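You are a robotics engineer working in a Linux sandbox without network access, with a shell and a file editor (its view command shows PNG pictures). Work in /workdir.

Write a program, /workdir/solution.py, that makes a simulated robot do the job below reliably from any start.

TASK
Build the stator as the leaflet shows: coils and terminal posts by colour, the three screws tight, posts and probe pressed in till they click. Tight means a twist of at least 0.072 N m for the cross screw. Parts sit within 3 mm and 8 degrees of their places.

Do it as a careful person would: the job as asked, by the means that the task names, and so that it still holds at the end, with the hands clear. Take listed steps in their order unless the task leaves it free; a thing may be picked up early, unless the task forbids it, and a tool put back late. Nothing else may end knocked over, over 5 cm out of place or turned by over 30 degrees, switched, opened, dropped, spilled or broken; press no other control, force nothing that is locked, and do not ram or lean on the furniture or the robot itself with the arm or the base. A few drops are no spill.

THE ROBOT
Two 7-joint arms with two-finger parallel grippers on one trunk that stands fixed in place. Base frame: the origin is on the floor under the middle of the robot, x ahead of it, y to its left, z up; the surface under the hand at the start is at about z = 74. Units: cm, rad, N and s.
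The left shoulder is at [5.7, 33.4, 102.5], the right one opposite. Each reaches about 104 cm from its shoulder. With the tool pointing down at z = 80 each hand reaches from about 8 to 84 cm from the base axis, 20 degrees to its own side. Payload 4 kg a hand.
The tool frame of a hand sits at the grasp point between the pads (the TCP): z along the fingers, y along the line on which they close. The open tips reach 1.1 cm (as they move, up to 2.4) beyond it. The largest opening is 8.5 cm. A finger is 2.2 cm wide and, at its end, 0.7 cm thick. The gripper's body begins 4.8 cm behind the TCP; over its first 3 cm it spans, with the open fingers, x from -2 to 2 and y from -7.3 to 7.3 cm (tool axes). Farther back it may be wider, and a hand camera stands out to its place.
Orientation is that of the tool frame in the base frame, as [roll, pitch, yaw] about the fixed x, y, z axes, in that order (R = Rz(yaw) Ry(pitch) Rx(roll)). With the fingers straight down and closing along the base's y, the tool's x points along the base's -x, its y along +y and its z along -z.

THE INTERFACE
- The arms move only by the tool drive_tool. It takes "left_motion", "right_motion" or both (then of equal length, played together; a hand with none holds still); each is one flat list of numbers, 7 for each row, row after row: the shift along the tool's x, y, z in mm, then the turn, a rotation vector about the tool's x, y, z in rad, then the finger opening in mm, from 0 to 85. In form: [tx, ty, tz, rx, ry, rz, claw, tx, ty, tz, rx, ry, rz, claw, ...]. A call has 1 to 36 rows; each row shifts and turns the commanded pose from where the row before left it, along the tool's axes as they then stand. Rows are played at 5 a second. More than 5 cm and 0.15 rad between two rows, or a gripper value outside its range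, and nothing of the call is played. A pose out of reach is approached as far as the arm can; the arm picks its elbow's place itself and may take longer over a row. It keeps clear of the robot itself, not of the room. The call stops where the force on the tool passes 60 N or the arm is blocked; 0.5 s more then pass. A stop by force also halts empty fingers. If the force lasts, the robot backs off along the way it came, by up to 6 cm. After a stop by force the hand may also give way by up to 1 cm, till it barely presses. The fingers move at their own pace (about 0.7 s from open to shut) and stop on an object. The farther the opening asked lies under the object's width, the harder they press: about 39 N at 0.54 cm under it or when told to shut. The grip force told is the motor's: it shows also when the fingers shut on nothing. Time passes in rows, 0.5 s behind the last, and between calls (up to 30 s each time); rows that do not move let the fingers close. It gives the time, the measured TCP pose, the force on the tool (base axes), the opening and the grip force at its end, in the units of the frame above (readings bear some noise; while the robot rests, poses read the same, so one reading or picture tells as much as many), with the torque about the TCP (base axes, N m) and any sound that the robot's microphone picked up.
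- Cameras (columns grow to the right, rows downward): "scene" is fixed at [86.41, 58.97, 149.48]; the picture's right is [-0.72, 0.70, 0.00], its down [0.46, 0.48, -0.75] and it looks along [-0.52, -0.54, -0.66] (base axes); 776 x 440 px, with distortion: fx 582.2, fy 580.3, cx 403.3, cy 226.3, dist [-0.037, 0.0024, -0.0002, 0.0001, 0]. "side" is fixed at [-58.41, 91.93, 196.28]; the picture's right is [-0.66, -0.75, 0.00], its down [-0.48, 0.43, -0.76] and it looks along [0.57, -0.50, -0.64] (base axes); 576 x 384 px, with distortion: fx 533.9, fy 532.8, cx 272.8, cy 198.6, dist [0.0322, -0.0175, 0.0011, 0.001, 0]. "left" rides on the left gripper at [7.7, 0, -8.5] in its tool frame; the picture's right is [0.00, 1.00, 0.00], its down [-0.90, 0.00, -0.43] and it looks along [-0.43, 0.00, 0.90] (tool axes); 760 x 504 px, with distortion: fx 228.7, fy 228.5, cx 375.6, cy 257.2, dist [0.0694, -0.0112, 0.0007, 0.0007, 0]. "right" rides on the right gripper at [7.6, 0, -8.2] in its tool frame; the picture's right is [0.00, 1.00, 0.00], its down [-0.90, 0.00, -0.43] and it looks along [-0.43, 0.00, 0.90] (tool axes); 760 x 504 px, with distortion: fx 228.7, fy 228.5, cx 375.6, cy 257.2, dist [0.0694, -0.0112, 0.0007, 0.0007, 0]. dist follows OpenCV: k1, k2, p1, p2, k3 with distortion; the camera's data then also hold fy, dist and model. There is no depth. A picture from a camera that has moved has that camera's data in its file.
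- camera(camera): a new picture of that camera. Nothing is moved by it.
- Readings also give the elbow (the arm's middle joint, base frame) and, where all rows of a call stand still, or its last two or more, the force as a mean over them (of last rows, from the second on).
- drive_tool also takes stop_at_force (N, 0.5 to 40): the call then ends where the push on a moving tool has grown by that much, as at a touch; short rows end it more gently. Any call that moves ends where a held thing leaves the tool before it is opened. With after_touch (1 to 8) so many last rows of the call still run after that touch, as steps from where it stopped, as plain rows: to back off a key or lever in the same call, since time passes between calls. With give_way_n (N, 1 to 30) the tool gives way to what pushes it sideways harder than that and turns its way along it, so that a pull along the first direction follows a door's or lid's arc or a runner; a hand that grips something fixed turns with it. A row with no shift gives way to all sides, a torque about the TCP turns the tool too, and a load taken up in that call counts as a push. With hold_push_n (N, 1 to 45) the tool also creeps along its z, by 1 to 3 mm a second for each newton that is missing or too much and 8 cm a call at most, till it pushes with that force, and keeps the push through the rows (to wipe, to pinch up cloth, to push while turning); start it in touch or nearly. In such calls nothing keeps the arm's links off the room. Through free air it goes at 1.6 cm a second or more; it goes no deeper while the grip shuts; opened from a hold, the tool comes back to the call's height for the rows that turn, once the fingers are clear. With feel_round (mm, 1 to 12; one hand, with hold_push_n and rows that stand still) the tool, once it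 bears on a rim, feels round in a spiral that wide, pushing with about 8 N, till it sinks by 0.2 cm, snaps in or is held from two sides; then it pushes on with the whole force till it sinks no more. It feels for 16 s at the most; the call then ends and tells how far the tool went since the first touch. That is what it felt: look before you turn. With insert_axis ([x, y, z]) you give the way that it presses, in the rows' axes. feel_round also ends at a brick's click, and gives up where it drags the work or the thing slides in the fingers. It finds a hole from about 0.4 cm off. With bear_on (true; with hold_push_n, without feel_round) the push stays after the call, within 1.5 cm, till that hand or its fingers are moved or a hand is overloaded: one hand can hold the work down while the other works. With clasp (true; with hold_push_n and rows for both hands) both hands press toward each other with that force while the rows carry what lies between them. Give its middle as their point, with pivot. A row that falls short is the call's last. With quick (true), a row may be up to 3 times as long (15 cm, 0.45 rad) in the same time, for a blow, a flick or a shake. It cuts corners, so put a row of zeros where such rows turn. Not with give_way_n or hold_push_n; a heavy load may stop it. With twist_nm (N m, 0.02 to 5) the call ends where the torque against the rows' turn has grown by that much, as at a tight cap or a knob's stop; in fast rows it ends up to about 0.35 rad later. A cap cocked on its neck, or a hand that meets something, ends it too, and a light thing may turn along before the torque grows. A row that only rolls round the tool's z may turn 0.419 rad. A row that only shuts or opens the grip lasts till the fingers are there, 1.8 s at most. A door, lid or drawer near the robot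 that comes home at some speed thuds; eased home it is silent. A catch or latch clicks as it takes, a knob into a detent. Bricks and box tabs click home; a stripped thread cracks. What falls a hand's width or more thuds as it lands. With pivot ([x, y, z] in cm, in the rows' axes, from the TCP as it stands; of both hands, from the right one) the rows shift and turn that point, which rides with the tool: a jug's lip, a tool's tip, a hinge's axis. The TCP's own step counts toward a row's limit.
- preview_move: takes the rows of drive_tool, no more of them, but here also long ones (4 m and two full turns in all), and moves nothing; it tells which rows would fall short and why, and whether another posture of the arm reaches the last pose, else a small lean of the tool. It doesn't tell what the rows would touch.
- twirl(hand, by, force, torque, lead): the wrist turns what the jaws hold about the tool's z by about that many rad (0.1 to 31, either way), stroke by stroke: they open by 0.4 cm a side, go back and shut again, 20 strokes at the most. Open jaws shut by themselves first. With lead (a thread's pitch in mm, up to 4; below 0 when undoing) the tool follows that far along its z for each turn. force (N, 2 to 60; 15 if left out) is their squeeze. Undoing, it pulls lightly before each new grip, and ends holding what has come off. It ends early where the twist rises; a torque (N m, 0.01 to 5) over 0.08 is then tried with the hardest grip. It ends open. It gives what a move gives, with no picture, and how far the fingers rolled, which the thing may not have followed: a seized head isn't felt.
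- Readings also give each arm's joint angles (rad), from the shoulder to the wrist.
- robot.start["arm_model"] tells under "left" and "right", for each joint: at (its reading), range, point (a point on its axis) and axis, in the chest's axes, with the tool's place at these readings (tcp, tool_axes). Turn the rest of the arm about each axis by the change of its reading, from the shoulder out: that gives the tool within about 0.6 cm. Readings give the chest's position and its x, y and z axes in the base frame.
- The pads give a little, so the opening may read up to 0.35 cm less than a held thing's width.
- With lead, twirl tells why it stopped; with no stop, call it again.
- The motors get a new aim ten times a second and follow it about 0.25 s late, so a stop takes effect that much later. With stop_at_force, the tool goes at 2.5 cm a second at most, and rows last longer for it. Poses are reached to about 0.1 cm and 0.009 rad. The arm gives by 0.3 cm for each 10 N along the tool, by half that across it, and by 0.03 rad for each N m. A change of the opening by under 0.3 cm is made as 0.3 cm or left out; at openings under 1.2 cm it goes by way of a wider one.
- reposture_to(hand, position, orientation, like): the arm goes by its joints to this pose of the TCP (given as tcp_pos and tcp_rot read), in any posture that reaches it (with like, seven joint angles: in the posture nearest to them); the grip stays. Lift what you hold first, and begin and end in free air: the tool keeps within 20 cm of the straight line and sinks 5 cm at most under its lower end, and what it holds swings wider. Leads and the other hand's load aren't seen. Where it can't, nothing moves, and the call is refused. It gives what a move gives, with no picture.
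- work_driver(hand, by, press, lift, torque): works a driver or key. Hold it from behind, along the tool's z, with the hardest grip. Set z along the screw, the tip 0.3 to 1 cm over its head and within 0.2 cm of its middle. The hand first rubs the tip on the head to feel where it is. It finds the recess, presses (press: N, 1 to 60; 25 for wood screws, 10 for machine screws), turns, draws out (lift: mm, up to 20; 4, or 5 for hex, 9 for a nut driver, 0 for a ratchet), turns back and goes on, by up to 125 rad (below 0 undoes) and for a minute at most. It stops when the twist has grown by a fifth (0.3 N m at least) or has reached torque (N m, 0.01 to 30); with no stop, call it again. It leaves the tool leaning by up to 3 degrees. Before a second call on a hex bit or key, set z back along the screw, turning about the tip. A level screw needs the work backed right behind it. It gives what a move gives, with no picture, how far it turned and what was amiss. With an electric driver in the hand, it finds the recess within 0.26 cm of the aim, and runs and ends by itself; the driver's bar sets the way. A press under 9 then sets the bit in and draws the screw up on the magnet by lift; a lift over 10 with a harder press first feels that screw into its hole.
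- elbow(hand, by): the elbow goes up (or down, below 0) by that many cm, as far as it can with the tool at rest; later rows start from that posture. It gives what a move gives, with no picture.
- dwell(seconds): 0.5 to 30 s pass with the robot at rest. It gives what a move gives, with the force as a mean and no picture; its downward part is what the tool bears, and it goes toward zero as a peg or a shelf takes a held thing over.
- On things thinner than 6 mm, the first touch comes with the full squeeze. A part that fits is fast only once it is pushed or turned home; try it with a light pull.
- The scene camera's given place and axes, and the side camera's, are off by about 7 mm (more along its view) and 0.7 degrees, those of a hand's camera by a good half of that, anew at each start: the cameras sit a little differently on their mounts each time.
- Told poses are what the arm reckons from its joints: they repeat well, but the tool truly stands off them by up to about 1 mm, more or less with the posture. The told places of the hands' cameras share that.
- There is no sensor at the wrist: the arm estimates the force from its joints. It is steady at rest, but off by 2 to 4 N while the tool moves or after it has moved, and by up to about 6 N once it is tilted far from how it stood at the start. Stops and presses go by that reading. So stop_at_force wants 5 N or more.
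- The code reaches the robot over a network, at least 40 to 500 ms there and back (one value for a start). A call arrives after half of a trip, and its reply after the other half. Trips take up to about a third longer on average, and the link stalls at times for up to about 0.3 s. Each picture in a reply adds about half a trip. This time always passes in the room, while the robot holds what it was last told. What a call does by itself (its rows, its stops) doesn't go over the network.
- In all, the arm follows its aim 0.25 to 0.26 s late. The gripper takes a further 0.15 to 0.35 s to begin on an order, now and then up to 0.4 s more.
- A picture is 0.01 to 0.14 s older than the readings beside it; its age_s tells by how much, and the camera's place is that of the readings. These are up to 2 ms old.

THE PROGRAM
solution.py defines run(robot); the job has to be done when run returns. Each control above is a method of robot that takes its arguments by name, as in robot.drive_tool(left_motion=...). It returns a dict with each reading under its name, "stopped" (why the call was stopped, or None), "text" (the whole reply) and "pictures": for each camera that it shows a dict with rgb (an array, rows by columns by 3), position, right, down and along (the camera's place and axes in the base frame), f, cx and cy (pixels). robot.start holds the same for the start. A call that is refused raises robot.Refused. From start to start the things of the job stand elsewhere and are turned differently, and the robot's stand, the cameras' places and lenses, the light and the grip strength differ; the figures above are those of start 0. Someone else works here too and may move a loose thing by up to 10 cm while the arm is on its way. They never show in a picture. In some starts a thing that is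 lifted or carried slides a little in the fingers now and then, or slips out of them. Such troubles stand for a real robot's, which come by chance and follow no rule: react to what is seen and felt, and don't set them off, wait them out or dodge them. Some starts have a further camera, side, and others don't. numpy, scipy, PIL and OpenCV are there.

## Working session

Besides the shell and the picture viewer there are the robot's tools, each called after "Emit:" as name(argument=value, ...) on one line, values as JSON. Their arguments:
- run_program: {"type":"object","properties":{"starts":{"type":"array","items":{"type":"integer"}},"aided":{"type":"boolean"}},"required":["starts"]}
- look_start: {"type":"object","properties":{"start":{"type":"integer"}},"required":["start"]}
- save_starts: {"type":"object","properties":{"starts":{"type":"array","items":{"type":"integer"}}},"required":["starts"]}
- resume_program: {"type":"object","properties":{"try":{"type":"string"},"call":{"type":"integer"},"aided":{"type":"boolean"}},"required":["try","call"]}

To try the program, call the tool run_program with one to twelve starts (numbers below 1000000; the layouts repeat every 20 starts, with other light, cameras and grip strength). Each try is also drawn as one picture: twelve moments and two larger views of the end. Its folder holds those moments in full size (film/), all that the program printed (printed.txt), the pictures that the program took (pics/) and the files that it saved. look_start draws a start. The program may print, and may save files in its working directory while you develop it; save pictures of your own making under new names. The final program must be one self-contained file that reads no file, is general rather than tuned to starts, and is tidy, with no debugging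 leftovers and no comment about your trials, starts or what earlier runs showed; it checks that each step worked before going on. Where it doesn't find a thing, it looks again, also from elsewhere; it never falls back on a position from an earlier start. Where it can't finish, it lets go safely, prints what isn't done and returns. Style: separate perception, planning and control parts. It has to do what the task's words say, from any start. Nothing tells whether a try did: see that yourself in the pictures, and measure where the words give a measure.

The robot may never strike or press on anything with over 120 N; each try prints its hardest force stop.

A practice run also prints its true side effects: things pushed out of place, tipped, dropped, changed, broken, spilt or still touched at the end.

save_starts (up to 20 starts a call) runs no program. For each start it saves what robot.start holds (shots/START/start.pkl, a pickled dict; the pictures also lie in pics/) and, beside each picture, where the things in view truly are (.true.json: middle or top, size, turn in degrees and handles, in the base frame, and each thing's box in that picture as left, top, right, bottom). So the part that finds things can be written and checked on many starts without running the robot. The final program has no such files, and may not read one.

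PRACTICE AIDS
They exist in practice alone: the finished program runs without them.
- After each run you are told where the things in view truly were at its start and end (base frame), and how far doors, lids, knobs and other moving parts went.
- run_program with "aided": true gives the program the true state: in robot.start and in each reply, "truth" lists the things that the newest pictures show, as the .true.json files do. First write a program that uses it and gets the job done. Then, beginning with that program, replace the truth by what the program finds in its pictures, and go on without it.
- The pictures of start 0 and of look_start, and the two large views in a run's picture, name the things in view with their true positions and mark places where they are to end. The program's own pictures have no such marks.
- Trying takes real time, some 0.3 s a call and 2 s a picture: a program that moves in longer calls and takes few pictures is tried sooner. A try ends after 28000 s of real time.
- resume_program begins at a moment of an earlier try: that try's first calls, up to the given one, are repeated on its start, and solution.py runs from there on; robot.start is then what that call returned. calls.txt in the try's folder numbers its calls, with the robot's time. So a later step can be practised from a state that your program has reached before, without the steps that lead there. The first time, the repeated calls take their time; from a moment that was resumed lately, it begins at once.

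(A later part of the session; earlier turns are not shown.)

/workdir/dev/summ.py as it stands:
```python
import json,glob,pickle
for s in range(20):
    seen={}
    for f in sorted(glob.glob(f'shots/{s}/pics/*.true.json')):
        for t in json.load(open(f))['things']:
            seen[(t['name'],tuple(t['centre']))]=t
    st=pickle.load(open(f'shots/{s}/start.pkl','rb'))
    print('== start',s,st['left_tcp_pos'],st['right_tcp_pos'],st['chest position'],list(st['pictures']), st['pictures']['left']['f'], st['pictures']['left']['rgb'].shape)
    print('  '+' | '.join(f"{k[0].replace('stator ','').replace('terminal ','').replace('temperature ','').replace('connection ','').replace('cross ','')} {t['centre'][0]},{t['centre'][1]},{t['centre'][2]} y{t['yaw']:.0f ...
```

```bash
cd /workdir && cat > dev/base0.py <<'E'
import numpy as np, pickle, time
from scipy.spatial.transform import Rotation as Rot

DOWN = np.array([[-1.,0,0],[0,1,0],[0,0,-1]])
def Rz(a): return Rot.from_euler('z',a).as_matrix()
def Ry(a): return Rot.from_euler('y',a).as_matrix()
def Rx(a): return Rot.from_euler('x',a).as_matrix()
rad=np.radians
class Arm:
    def __init__(s, robot, name):
        s.r=robot; s.n=name; s.upd(robot.start); s.claw=min(85,s.gap*10)
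    def upd(s, rep):
        s.rep=rep
        s.p=np.array(rep[s.n+'_tcp_pos']); s.R=Rot.from_euler('xyz',rep[s.n+'_tcp_rot']).as_matrix()
        s.gap=rep[s.n+'_finger_gap']; s.q=np.array(rep[s.n+'_joint angles']); s.F=np.array(rep[s.n+'_ft_force'])
    def rows(s,p,R,claw=None,step=4.0,astep=0.14,p0=None,R0=None):
        p0=s.p if p0 is None else p0; R0=s.R if R0 is None else R0
        claw=s.claw if claw is None else claw
        p=np.array(p,float)
        rv=Rot.from_matrix(R0.T@R).as_rotvec()
        n=max(1,int(np.ceil(max(np.linalg.norm(p-p0)/step,np.linalg.norm(rv)/astep))))
        out=[];Rc=R0
        for i in range(n):
            out.append(list(Rc.T@(p-p0)*10/n)+list(rv/n)+[claw])
            Rc=Rc@Rot.from_rotvec(rv/n).as_matrix()
        return out
    def drive(s,rows,**kw):
        for i in range(0,len(rows),36):
            rep=s.r.drive_tool(**{s.n+'_motion':[float(v) for r in rows[i:i+36] for v in r]},**kw)
            s.upd(rep); s.claw=rows[i:i+36][-1][6]
            if rep['stopped']: print('STOP',rep['stopped']); break
        return rep
    def go(s,p,R=None,claw=None,step=4.0,astep=0.14,**kw):
        R=s.R if R is None else R
        rep=s.drive(s.rows(p,R,claw,step,astep),**kw)
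        print(s.n,'go',np.round(p,2),'err',np.round(s.p-p,2),np.round(Rot.from_matrix(R.T@s.R).as_rotvec(),3),'q',s.q,'t',rep['clock'])
        return rep
    def pic(s,name=None):
        rep=s.r.camera(camera=s.n)
        p=rep['pictures'][s.n]
        if name: pickle.dump(dict(pic=p,p=s.p,R=s.R,truth=rep.get('truth'),gap=s.gap),open(name+'.pkl','wb'))
        return p
def things(rep):
    return rep['truth']
E
cat dev/base0.py > solution.py; cat >> solution.py <<'E'
def run(robot):
    print(robot.start['truth'])
    L=Arm(robot,'left');R=Arm(robot,'right')
    # leaflet at 77,-10.8 (start 0)
    Rl=Rz(rad(8))@Ry(rad(-35))@DOWN
    rep=R.go([52,-14.5,97],Rl); print(rep['text']); print(rep.keys(), rep['pictures'].keys())
    R.pic('a0')
    R.go([62,-22,94],Rl); R.pic('a1')
    R.go([60,-4,94],Rl); R.pic('a2')
    R.go([58,-4,86],Rl); R.pic('a3')
    R.go([60,-22,86],Rl); R.pic('a4')
    R.go([45,-10,95],DOWN)
    R.go([47,1.2,86],DOWN); R.pic('h0')
    R.go([38,-24.6,82],DOWN); R.pic('r0')
    R.go([59,-28,82],DOWN); R.pic('k0')
    R.go([45,-10,95],DOWN)
E
```

```text
(no output)
```

Emit:
run_program(starts=[0], aided=true)

```text
start 0: the program ran to its end; ended at 23 s after 18 calls; force stops 0; side effects: none; picture: runs/004_start0/film.png
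truly, at the start (base frame, cm): stator housing middle [41.1, 1.2, 77.3], turned -26.0 degrees; red stator coil middle [33.6, 17.3, 77.1], turned 15.0 degrees; yellow stator coil middle [57.7, 25.6, 77.1], turned -81.0 degrees; blue stator coil middle [33.5, 44.4, 77.1], turned 132.0 degrees; red stator coil middle [48.4, 30.8, 77.1], turned 9.0 degrees; yellow stator coil middle [42.5, 20.5, 77.1], turned -7.0 degrees; blue stator coil middle [33.8, 27.3, 77.1], turned 22.0 degrees; connection ring middle [32.1, -24.6, 74.9], turned -97.0 degrees; cross screw middle [39.9, -12.3, 74.3], turned 153.0 degrees; cross screw middle [61.2, -3.8, 74.3], turned -24.0 degrees; cross screw middle [59.2, -7.5, 74.4], turned 104.0 degrees; red terminal post middle [53.0, -31.6, 76.1], turned -90.0 degrees; yellow terminal post middle [53.0, -35.2, 76.1], turned -90.0 degrees; blue terminal post middle [56.1, -16.5, 74.7], turned 87.0 degrees; temperature probe middle [57.9, -25.8, 74.7], turned 16.0 degrees; leaflet middle [77.1, -10.8, 87.3], turned -82.0 degrees
truly, at the end (base frame, cm): stator housing middle [41.1, 1.2, 77.3], turned -26.0 degrees; red stator coil middle [33.6, 17.3, 77.1], turned 15.0 degrees; yellow stator coil middle [57.7, 25.6, 77.1], turned -81.0 degrees; blue stator coil middle [33.5, 44.4, 77.1], turned 132.0 degrees; red stator coil middle [48.4, 30.8, 77.1], turned 9.0 degrees; yellow stator coil middle [42.5, 20.5, 77.1], turned -7.0 degrees; blue stator coil middle [33.8, 27.3, 77.1], turned 22.0 degrees; connection ring middle [32.1, -24.6, 74.9], turned -97.0 degrees; cross screw middle [39.9, -12.3, 74.3], turned 153.0 degrees; cross screw middle [61.2, -3.8, 74.3], turned -24.0 degrees; cross screw middle [59.2, -7.5, 74.4], turned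 104.0 degrees; red terminal post middle [53.0, -31.6, 76.1], turned -90.0 degrees; yellow terminal post middle [53.0, -35.2, 76.1], turned -90.0 degrees; blue terminal post middle [56.1, -16.5, 74.7], turned 87.0 degrees; temperature probe middle [57.9, -25.8, 74.7], turned 16.0 degrees; leaflet middle [77.1, -10.8, 87.3], turned -82.0 degrees
 100.5]}]
right go [ 52.  -14.5  97. ] err [-0.02  0.06 -0.01] [-0.002 -0.    -0.002] q [ 0.124  0.262 -0.468  2.072  0.96   0.422  1.927] t 1.8
clock: 1.8
left_tcp_pos: [47.49, 34.1, 101.54]
left_tcp_rot: [3.141, 0.0, 3.141]
left_ft_force: [0.4, -0.2, -0.6]
left_torque: [-0.1, 0.13, -0.04]
left_finger_gap: 8.53
left_grasp_force: 0.0
left_joint angles: [-0.686, 0.443, -0.969, 1.599, 0.375, 1.3, 2.803]
left_elbow: [19.09, 44.79, 140.7]
right_tcp_pos: [51.98, -14.44, 96.99]
right_tcp_rot: [3.141, 0.611, -3.0]
right_ft_force: [2.4, -0.8, 0.4]
right_torque: [0.16, 0.4, 0.31]
right_finger_gap: 8.53
right_grasp_force: 0.2
right_joint angles: [0.124, 0.262, -0.468, 2.072, 0.96, 0.422, 1.927]
right_elbow: [16.59, -32.3, 143.2]
right joints allow a turn about the tool's z of: [6.283, -1.222]
chest position: [-0.0, -0.0, 102.49]
chest axes: [[1.0, 0.0, 0.0], [0.0, 1.0, 0.0], [0.0, 0.0, 1.0]]
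dict_keys(['stopped', 'text', 'clock', 'left_tcp_pos', 'left_tcp_rot', 'left_ft_force', 'left_torque', 'left_finger_gap', 'left_grasp_force', 'left_joint angles', 'left_elbow', 'right_tcp_pos', 'right_tcp_rot', 'right_ft_force', 'right_torque', 'right_finger_gap', 'right_grasp_force', 'right_joint angles', 'right_elbow', "right joints allow a turn about the tool's z of", 'chest position', 'chest axes', 'truth', 'pictures']) dict_keys([])
right go [ 62 -22  94] err [ 0.04 -0.14 -0.03] [-0.004 -0.     0.   ] q [-0.141  0.459 -0.48   1.915  0.944  0.316  2.215] t 3.5
right go [60 -4 94] err [-0.01  0.1  -0.03] [0.006 0.002 0.006] q [ 0.374  0.553 -0.384  1.721  1.023  0.576  1.827] t 5.5
right go [58 -4 86] err [ 0.01 -0.03 -0.02] [-0.002 -0.     0.   ] q [ 0.564  0.634 -0.129  1.871  1.353  0.367  1.4  ] t 7.1
right go [ 60 -22  86] err [0.19 0.08 0.13] [-0.002 -0.    -0.002] q [ 0.079  0.555 -0.204  2.063  2.054  0.173  1.052] t 9.6
right go [ 45 -10  95] err [-0.04 -0.06 -0.03] [ 0.006 -0.009 -0.001] q [ 1.258  0.646  1.187  1.665  2.522 -1.257  0.054] t 12.8
right go [47.   1.2 86. ] err [-0.12 -0.01  0.04] [-0.004  0.002  0.001] q [ 1.239  0.902  1.044  1.484  2.332 -1.225 -0.08 ] t 14.9
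right go [ 38.  -24.6  82. ] err [-0.1  -0.11  0.06] [-0.005  0.003  0.001] q [ 0.986  0.634  1.049  2.224  2.3   -0.768  0.648] t 17.1
right go [ 59 -28  82] err [ 0.08  0.1  -0.04] [ 0.004 -0.    -0.002] q [ 0.609  0.937  0.958  1.52   2.323 -1.121  0.525] t 20.0
right go [ 45 -10  95] err [ 0.1   0.02 -0.03] [ 0.004 -0.    -0.002] q [ 1.25   0.656  1.189  1.653  2.51  -1.274  0.063] t 22.9
```

```bash
cd /workdir; ls runs/004_start0 runs/004_start0/*/; cat runs/004_start0/calls.txt | cut -c1-200
```

```text
runs/004_start0:
a0.pkl
a1.pkl
a2.pkl
a3.pkl
a4.pkl
calls.txt
film
film.png
h0.pkl
k0.pkl
pics
printed.txt
r0.pkl
solution.py

runs/004_start0/film/:
00_0s.png
01_0s.png
02_6s.png
03_6s.png
04_6s.png
05_13s.png
06_13s.png
07_20s.png
08_20s.png
09_20s.png
10_23s.png
11_23s.png

runs/004_start0/pics/:
000_left.json
000_left.png
000_right.json
000_right.png
000_scene.json
000_scene.png
000_side.json
000_side.png
002_right.json
002_right.png
004_right.json
004_right.png
007_right.json
007_right.png
009_right.json
009_right.png
011_right.json
011_right.png
015_right.json
015_right.png
017_right.json
017_right.png
020_right.json
020_right.png
1 1.8 s drive_tool
2 2.0 s camera
3 3.5 s drive_tool
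4 3.6 s camera
5 5.5 s drive_tool
6 5.6 s camera
7 7.1 s drive_tool
8 7.2 s camera
9 9.6 s drive_tool
10 9.8 s camera
11 12.8 s drive_tool
12 14.9 s drive_tool
13 15.0 s camera
14 17.1 s drive_tool
15 17.2 s camera
16 20.0 s drive_tool
17 20.1 s camera
18 22.9 s drive_tool
```

View /workdir/runs/004_start0/film.png

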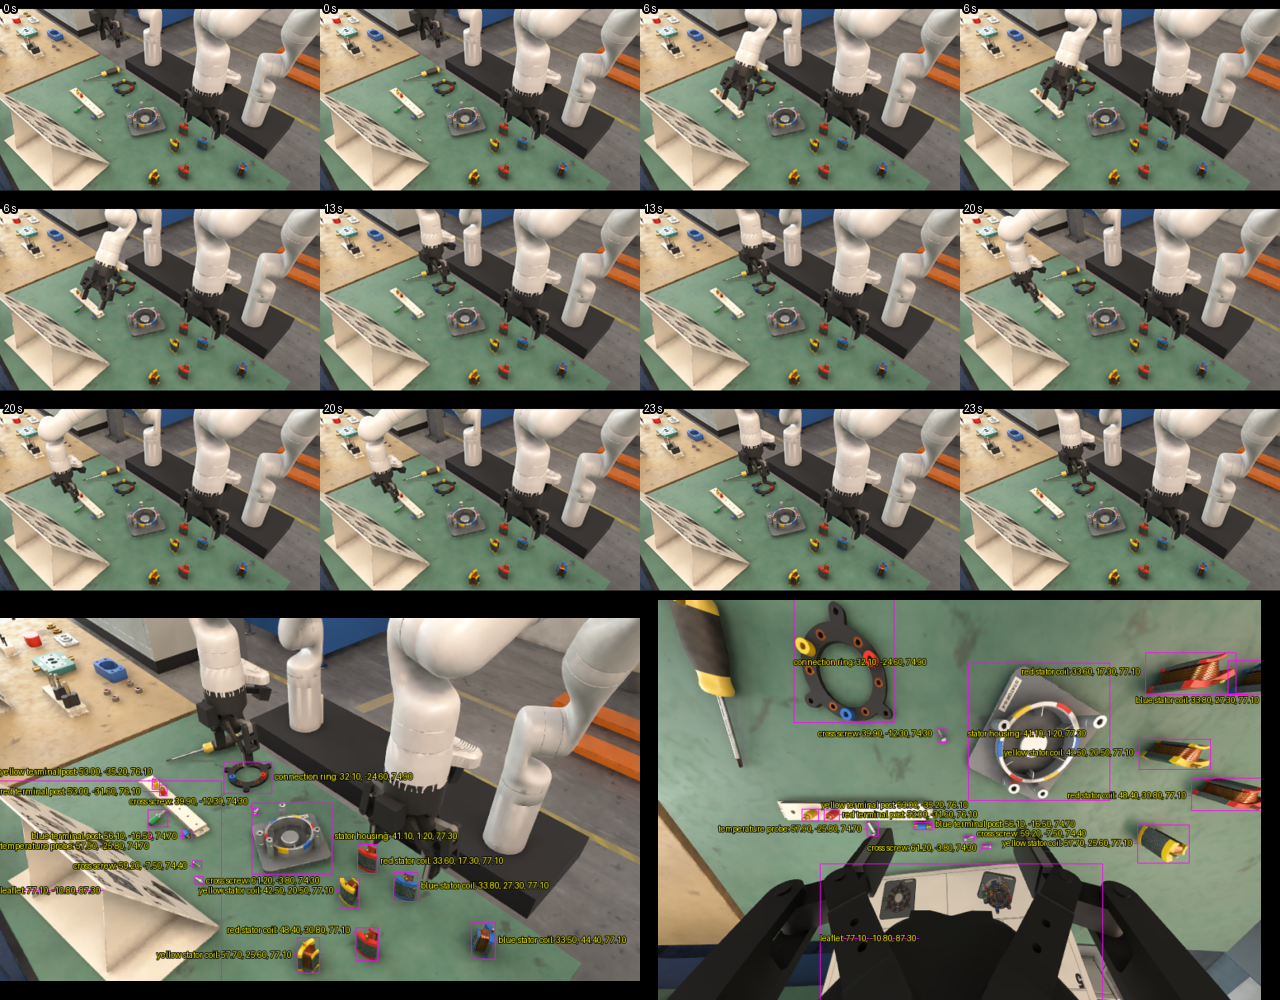

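```bash
cd /workdir && cat > dev/mont.py <<'E'
import sys,pickle,numpy as np
from PIL import Image
def load(f):
    if f.endswith('.pkl'): return Image.fromarray(pickle.load(open(f,'rb'))['pic']['rgb'])
    return Image.open(f).convert('RGB')
def mont(ims,cols,out,scale=1,rot=0):
    ims=[i.rotate(rot) for i in ims]
    ims=[i.resize((int(i.width*scale),int(i.height*scale)),Image.LANCZOS) for i in ims]
    w=max(i.width for i in ims);h=max(i.height for i in ims)
    W=Image.new('RGB',(w*cols,h*((len(ims)+cols-1)//cols)))
    for k,i in enumerate(ims): W.paste(i,((k%cols)*w,(k//cols)*h))
    W.save(out)
if __name__=='__main__':
    out,cols,scale,rot=sys.argv[1],int(sys.argv[2]),float(sys.argv[3]),float(sys.argv[4])
    mont([load(f) for f in sys.argv[5:]],cols,out,scale,rot)
E
R=runs/004_start0; python3 dev/mont.py tmp/a.png 2 1.2 180 $R/a0.pkl $R/a1.pkl $R/a2.pkl $R/a3.pkl;  python3 dev/mont.py tmp/b.png 2 1.2 0 $R/h0.pkl $R/r0.pkl $R/k0.pkl $R/a4.pkl
```

```text
(no output)
```

View /workdir/tmp/a.png

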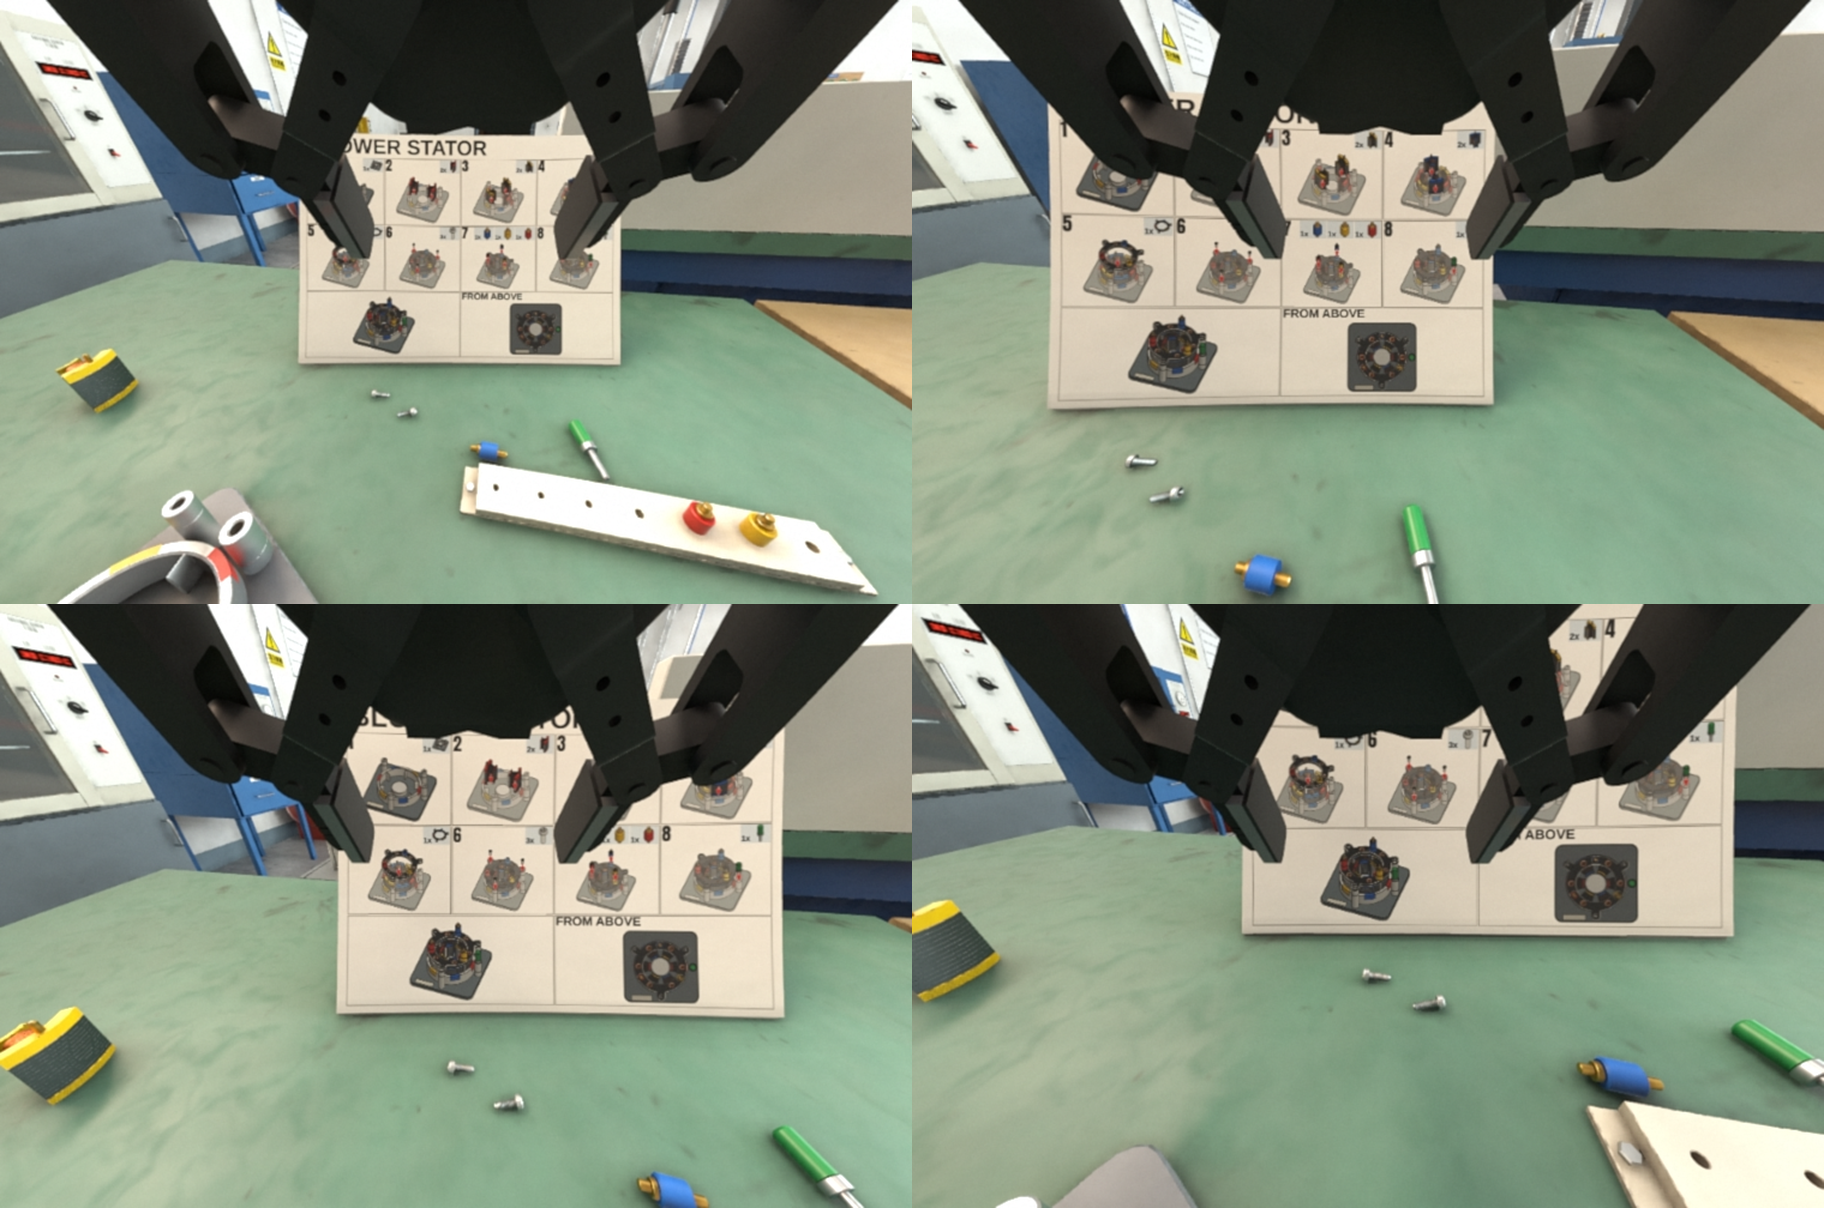

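View /workdir/tmp/b.png

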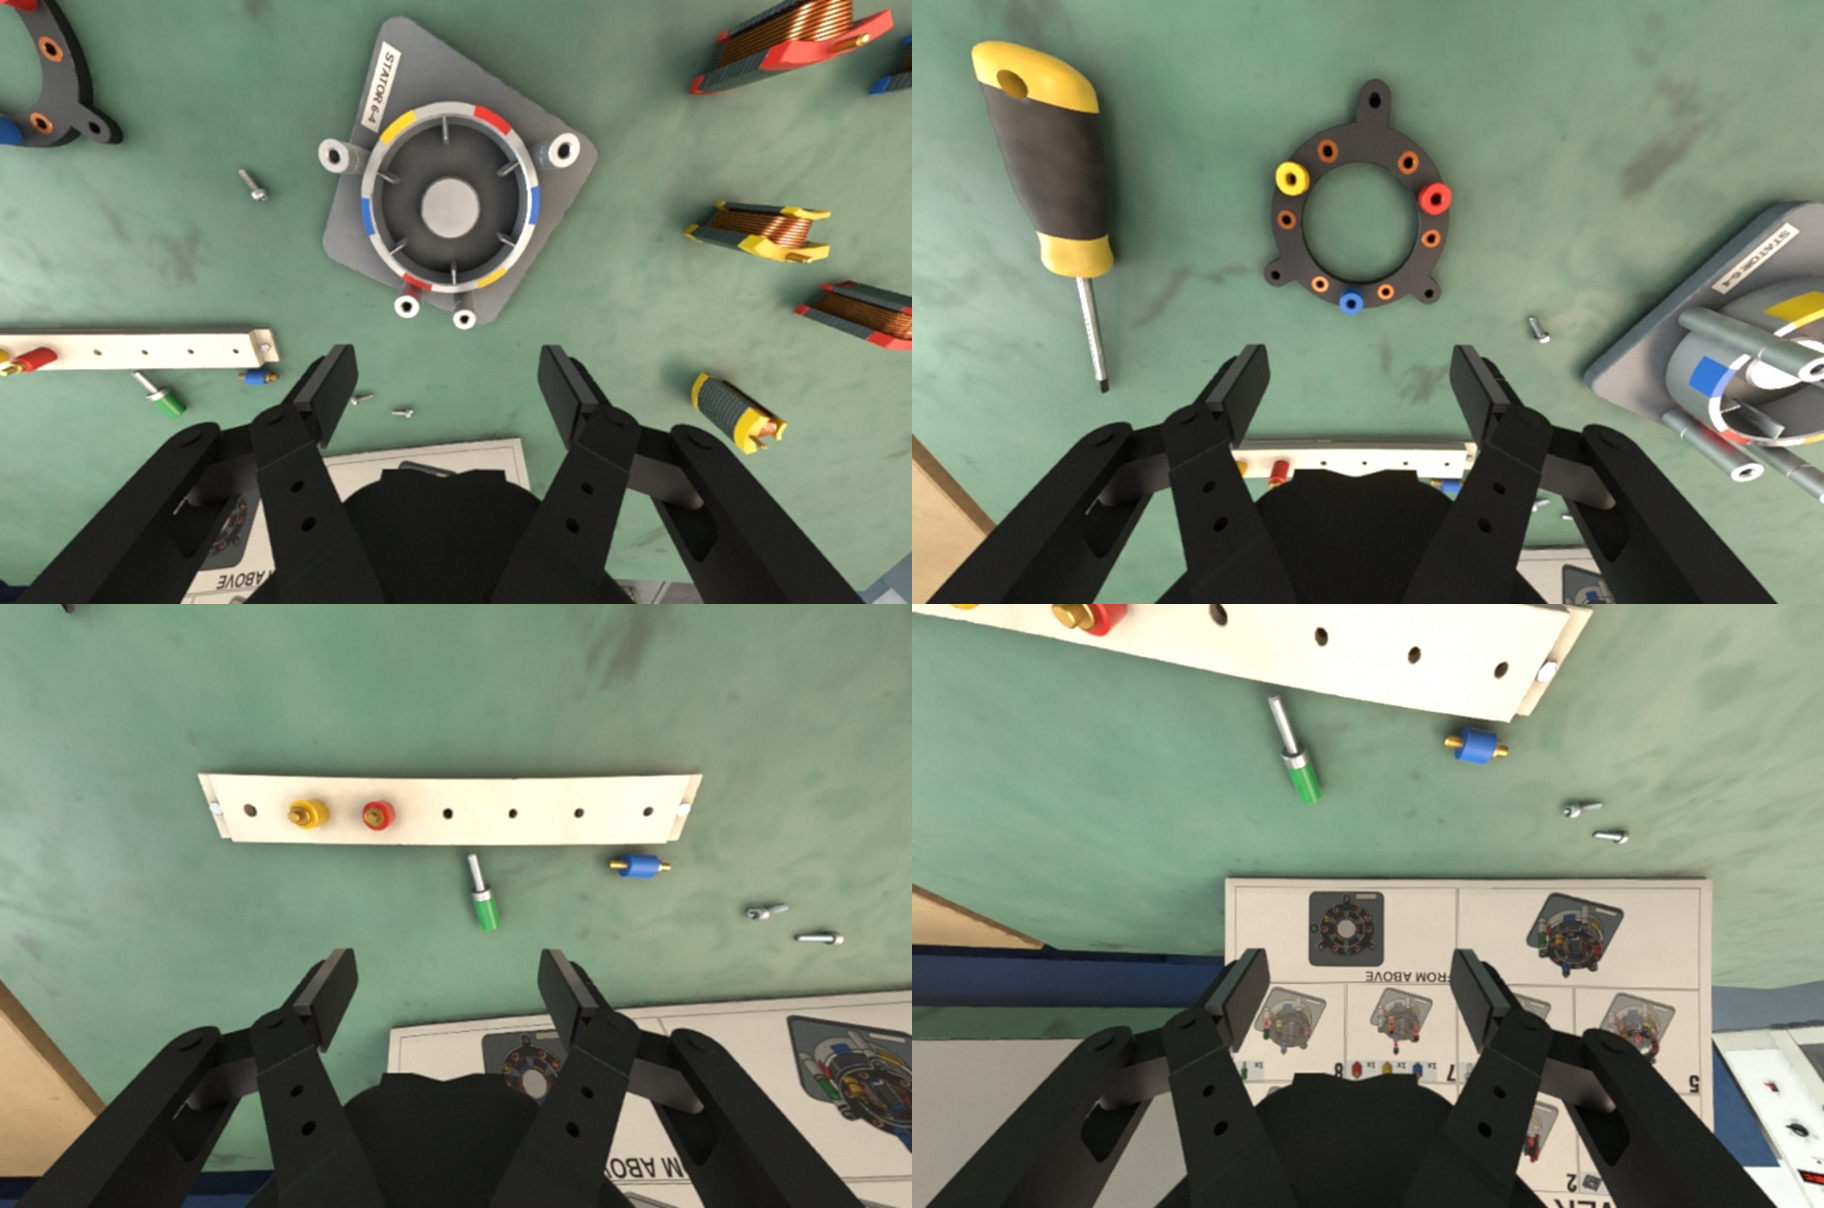

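```bash
cd /workdir && cat dev/base0.py > solution.py; cat >> solution.py <<'E'
CAM=np.array([7.6,0,-8.2])
def run(robot):
    L=Arm(robot,'left');R=Arm(robot,'right')
    # leaflet plane
    u=Rz(rad(8))@np.array([0,-1,0.]); fw=Rz(rad(8))@np.array([1,0,0.])
    foot=np.array([77.1,-10.8,74])-fw*9.65
    up=(fw*17+np.array([0,0,26.5]));up/=np.linalg.norm(up)
    n=np.cross(u,up); n*=np.sign(n[2])
    Rl=Rz(rad(8))@Ry(rad(-45))@DOWN
    R.go([52,-14.5,100],Rl)
    k=0
    for (a,b) in [(-10,23),(10,23),(15,15),(5,15),(-5,15),(-15,15),(-10,9.5),(10,9.5)]:
        c=foot+u*a+up*b+n*11.5
        R.go(c-Rl@CAM,Rl); R.pic(f'a{k}');k+=1
    R.go([52,-14.5,100],Rl)
    print(robot.preview_move(right_motion=[0,0,-300,0,0,0,85, 500,0,0,0,0,0,85,0,0,0,0,0,-3,85]))
E
```

```text
(no output)
```

Emit:
run_program(starts=[0])

```text
start 0: the program ran to its end; ended at 20 s after 19 calls; force stops 0; side effects: none; picture: runs/005_start0/film.png
truly, at the start (base frame, cm): stator housing middle [41.1, 1.2, 77.3], turned -26.0 degrees; red stator coil middle [33.6, 17.3, 77.1], turned 15.0 degrees; yellow stator coil middle [57.7, 25.6, 77.1], turned -81.0 degrees; blue stator coil middle [33.5, 44.4, 77.1], turned 132.0 degrees; red stator coil middle [48.4, 30.8, 77.1], turned 9.0 degrees; yellow stator coil middle [42.5, 20.5, 77.1], turned -7.0 degrees; blue stator coil middle [33.8, 27.3, 77.1], turned 22.0 degrees; connection ring middle [32.1, -24.6, 74.9], turned -97.0 degrees; cross screw middle [39.9, -12.3, 74.3], turned 153.0 degrees; cross screw middle [61.2, -3.8, 74.3], turned -24.0 degrees; cross screw middle [59.2, -7.5, 74.4], turned 104.0 degrees; red terminal post middle [53.0, -31.6, 76.1], turned -90.0 degrees; yellow terminal post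 middle [53.0, -35.2, 76.1], turned -90.0 degrees; blue terminal post middle [56.1, -16.5, 74.7], turned 87.0 degrees; temperature probe middle [57.9, -25.8, 74.7], turned 16.0 degrees; leaflet middle [77.1, -10.8, 87.3], turned -82.0 degrees
truly, at the end (base frame, cm): stator housing middle [41.1, 1.2, 77.3], turned -26.0 degrees; red stator coil middle [33.6, 17.3, 77.1], turned 15.0 degrees; yellow stator coil middle [57.7, 25.6, 77.1], turned -81.0 degrees; blue stator coil middle [33.5, 44.4, 77.1], turned 132.0 degrees; red stator coil middle [48.4, 30.8, 77.1], turned 9.0 degrees; yellow stator coil middle [42.5, 20.5, 77.1], turned -7.0 degrees; blue stator coil middle [33.8, 27.3, 77.1], turned 22.0 degrees; connection ring middle [32.1, -24.6, 74.9], turned -97.0 degrees; cross screw middle [39.9, -12.3, 74.3], turned 153.0 degrees; cross screw middle [61.2, -3.8, 74.3], turned -24.0 degrees; cross screw middle [59.2, -7.5, 74.4], turned 104.0 degrees; red terminal post middle [53.0, -31.6, 76.1], turned -90.0 degrees; yellow terminal post middle [53.0, -35.2, 76.1], turned -90.0 degrees; blue terminal post middle [56.1, -16.5, 74.7], turned 87.0 degrees; temperature probe middle [57.9, -25.8, 74.7], turned 16.0 degrees; leaflet middle [78.8, -10.5, 87.3], turned -84.0 degrees
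right go [ 52.  -14.5 100. ] err [-0.08  0.02 -0.01] [-0.002  0.003  0.004] q [ 0.316  0.168 -0.279  2.187  1.424  0.351  1.422] t 2.5
right go [79.93 -0.3  99.14] err [ 0.01  0.   -0.01] [0.005 0.003 0.001] q [ 0.326  0.855 -0.428  1.08   0.993  0.689  2.166] t 4.8
right go [ 82.71 -20.11  99.14] err [0.13 0.05 0.05] [ 0.    -0.006 -0.006] q [-0.106  0.784 -0.553  1.281  0.93   0.48   2.445] t 6.9
right go [ 79.13 -25.66  92.41] err [-0.   -0.02  0.09] [-0.006 -0.002 -0.002] q [-0.131  0.744 -0.347  1.543  1.058  0.175  2.265] t 8.4
right go [ 77.74 -15.76  92.41] err [ 0.05 -0.01 -0.05] [-0.001  0.001  0.008] q [ 0.176  0.73  -0.162  1.529  1.079  0.211  2.03 ] t 10.6
right go [76.35 -5.86 92.41] err [-0.07  0.02 -0.05] [ 0.002  0.003 -0.001] q [ 0.386  0.768 -0.127  1.438  1.072  0.346  1.915] t 12.1
right go [74.96  4.05 92.41] err [ 0.01 -0.04 -0.11] [ 0.004 -0.006 -0.002] q [ 0.552  0.85  -0.141  1.272  1.045  0.506  1.864] t 13.7
right go [72.71 -1.32 87.78] err [0.02 0.09 0.23] [-0.009 -0.002 -0.004] q [0.632 0.81  0.12  1.522 1.216 0.227 1.58 ] t 14.9
right go [ 75.49 -21.12  87.78] err [-0.11 -0.02 -0.06] [0.003 0.001 0.002] q [ 0.553  0.798  0.593  1.719  1.22  -0.323  1.655] t 17.7
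right go [ 52.  -14.5 100. ] err [ 0.04  0.01 -0.02] [0.003 0.001 0.002] q [1.339 0.199 0.908 2.217 1.045 0.113 1.772] t 19.9
{'stopped': None, 'text': "right hand would fall short: row 2, 3 (row 2: the arm would meet the robot's body; short by 20.8 cm and 0.0 rad; another posture of the arm reaches the last pose)", 'right hand would fall short': "row 2, 3 (row 2: the arm would meet the robot's body; short by 20.8 cm and 0.0 rad; another posture of the arm reaches the last pose)", 'pictures': {}}
```

```bash
cd /workdir && python3 -c "
import sys; sys.path.insert(0,'dev')
from mont import *
ims=[load(f'runs/005_start0/a{k}.pkl').crop((130,60,630,400)) for k in (0,1,2,3,4,5,6,7)]
mont(ims,3,'tmp/a.png',1.3,180)"
```

```text
(no output)
```

View /workdir/tmp/a.png

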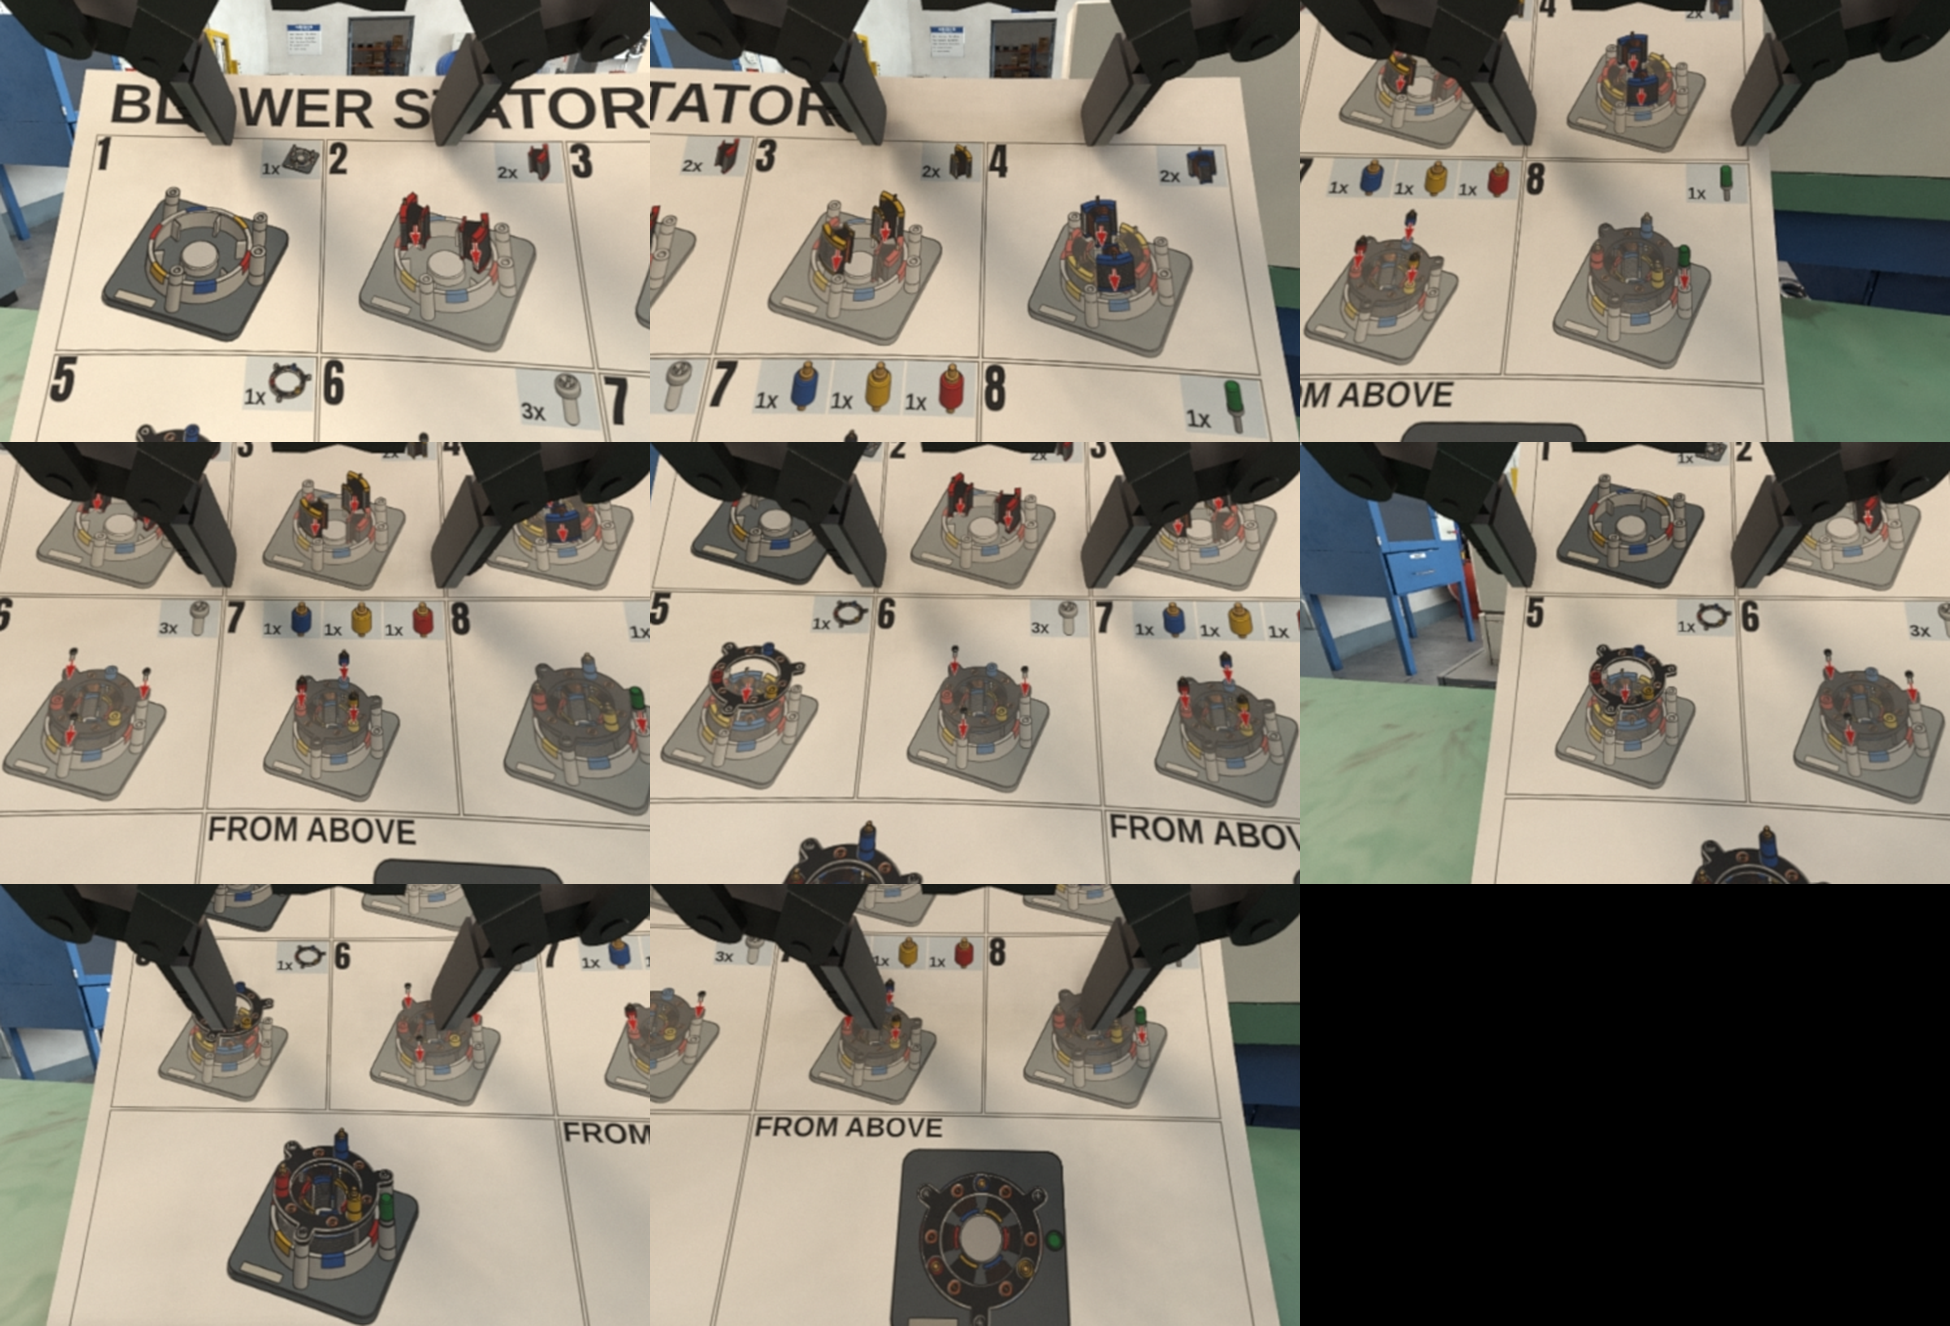

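```bash
cd /workdir
cat dev/base0.py > solution.py; cat >> solution.py <<'E'
CAM=np.array([7.6,0,-8.2])
def run(robot):
    L=Arm(robot,'left');R=Arm(robot,'right')
    def view(A,name,target,yaw,back,z,tilt=0):
        Rl=Rz(rad(yaw))@Ry(rad(tilt))@DOWN
        c=np.array([target[0],target[1],z])-Rz(rad(yaw))@np.array([back,0,0])
        A.go(c-Rl@CAM,Rl); A.pic(name)
    L.go([40,34,101],DOWN)
    H=[41.1,1.2]
    for k,(yaw,back,z) in enumerate([(0,0,92),(0,7,92),(60,5,92),(120,5,92),(-60,5,92),(-100,7,92),(0,3,98)]):
        view(R,f'h{k}',H,yaw,back,z)
    G=[32.1,-24.6]
    R.go([40,-24,90],DOWN)
    for k,(yaw,back,z) in enumerate([(0,1,87),(0,7,87),(70,5,87),(-70,5,87),(-120,5,87)]):
        view(R,f'r{k}',G,yaw,back,z)
    R.go([50,-24,86],DOWN)
    for k,(yaw,back,z) in enumerate([(0,1,88),(0,7,88),(70,3,88),(-70,5,88)]):
        view(R,f'k{k}',[55,-28],yaw,back,z)
    for k,(yaw,back,z) in enumerate([(0,1,86),(0,5,86),(70,3,86),(-70,5,86)]):
        view(R,f'p{k}',[56.1,-16.5],yaw,back,z)
    for k,(yaw,back,z) in enumerate([(0,5,84.5),(70,3,84.5),(-70,3,84.5)]):
        view(R,f's{k}',[59.2,-7.5],yaw,back,z)
    R.go([45,-45,90],DOWN)
    for g in (85,60,40,28,20,14,9,0):
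        R.drive([[0,0,0,0,0,0,g]]*2); print(g,R.gap); R.pic(f'g{g}')
    R.drive([[0,0,0,0,0,0,85]]*2)
    L.go([25,60,105],DOWN)
    R.go([45,-10,95],DOWN)
    R.go([45,20,92],DOWN)
    for k,(yaw,back,z) in enumerate([(0,0,90),(0,7,90),(60,7,90),(120,7,90),(170,7,90),(90,0,90),(-60,7,90)]):
        view(R,f'c{k}',[42.5,20.5],yaw,back,z)
    R.go([45,10,95],DOWN)
E
```

```text
(no output)
```

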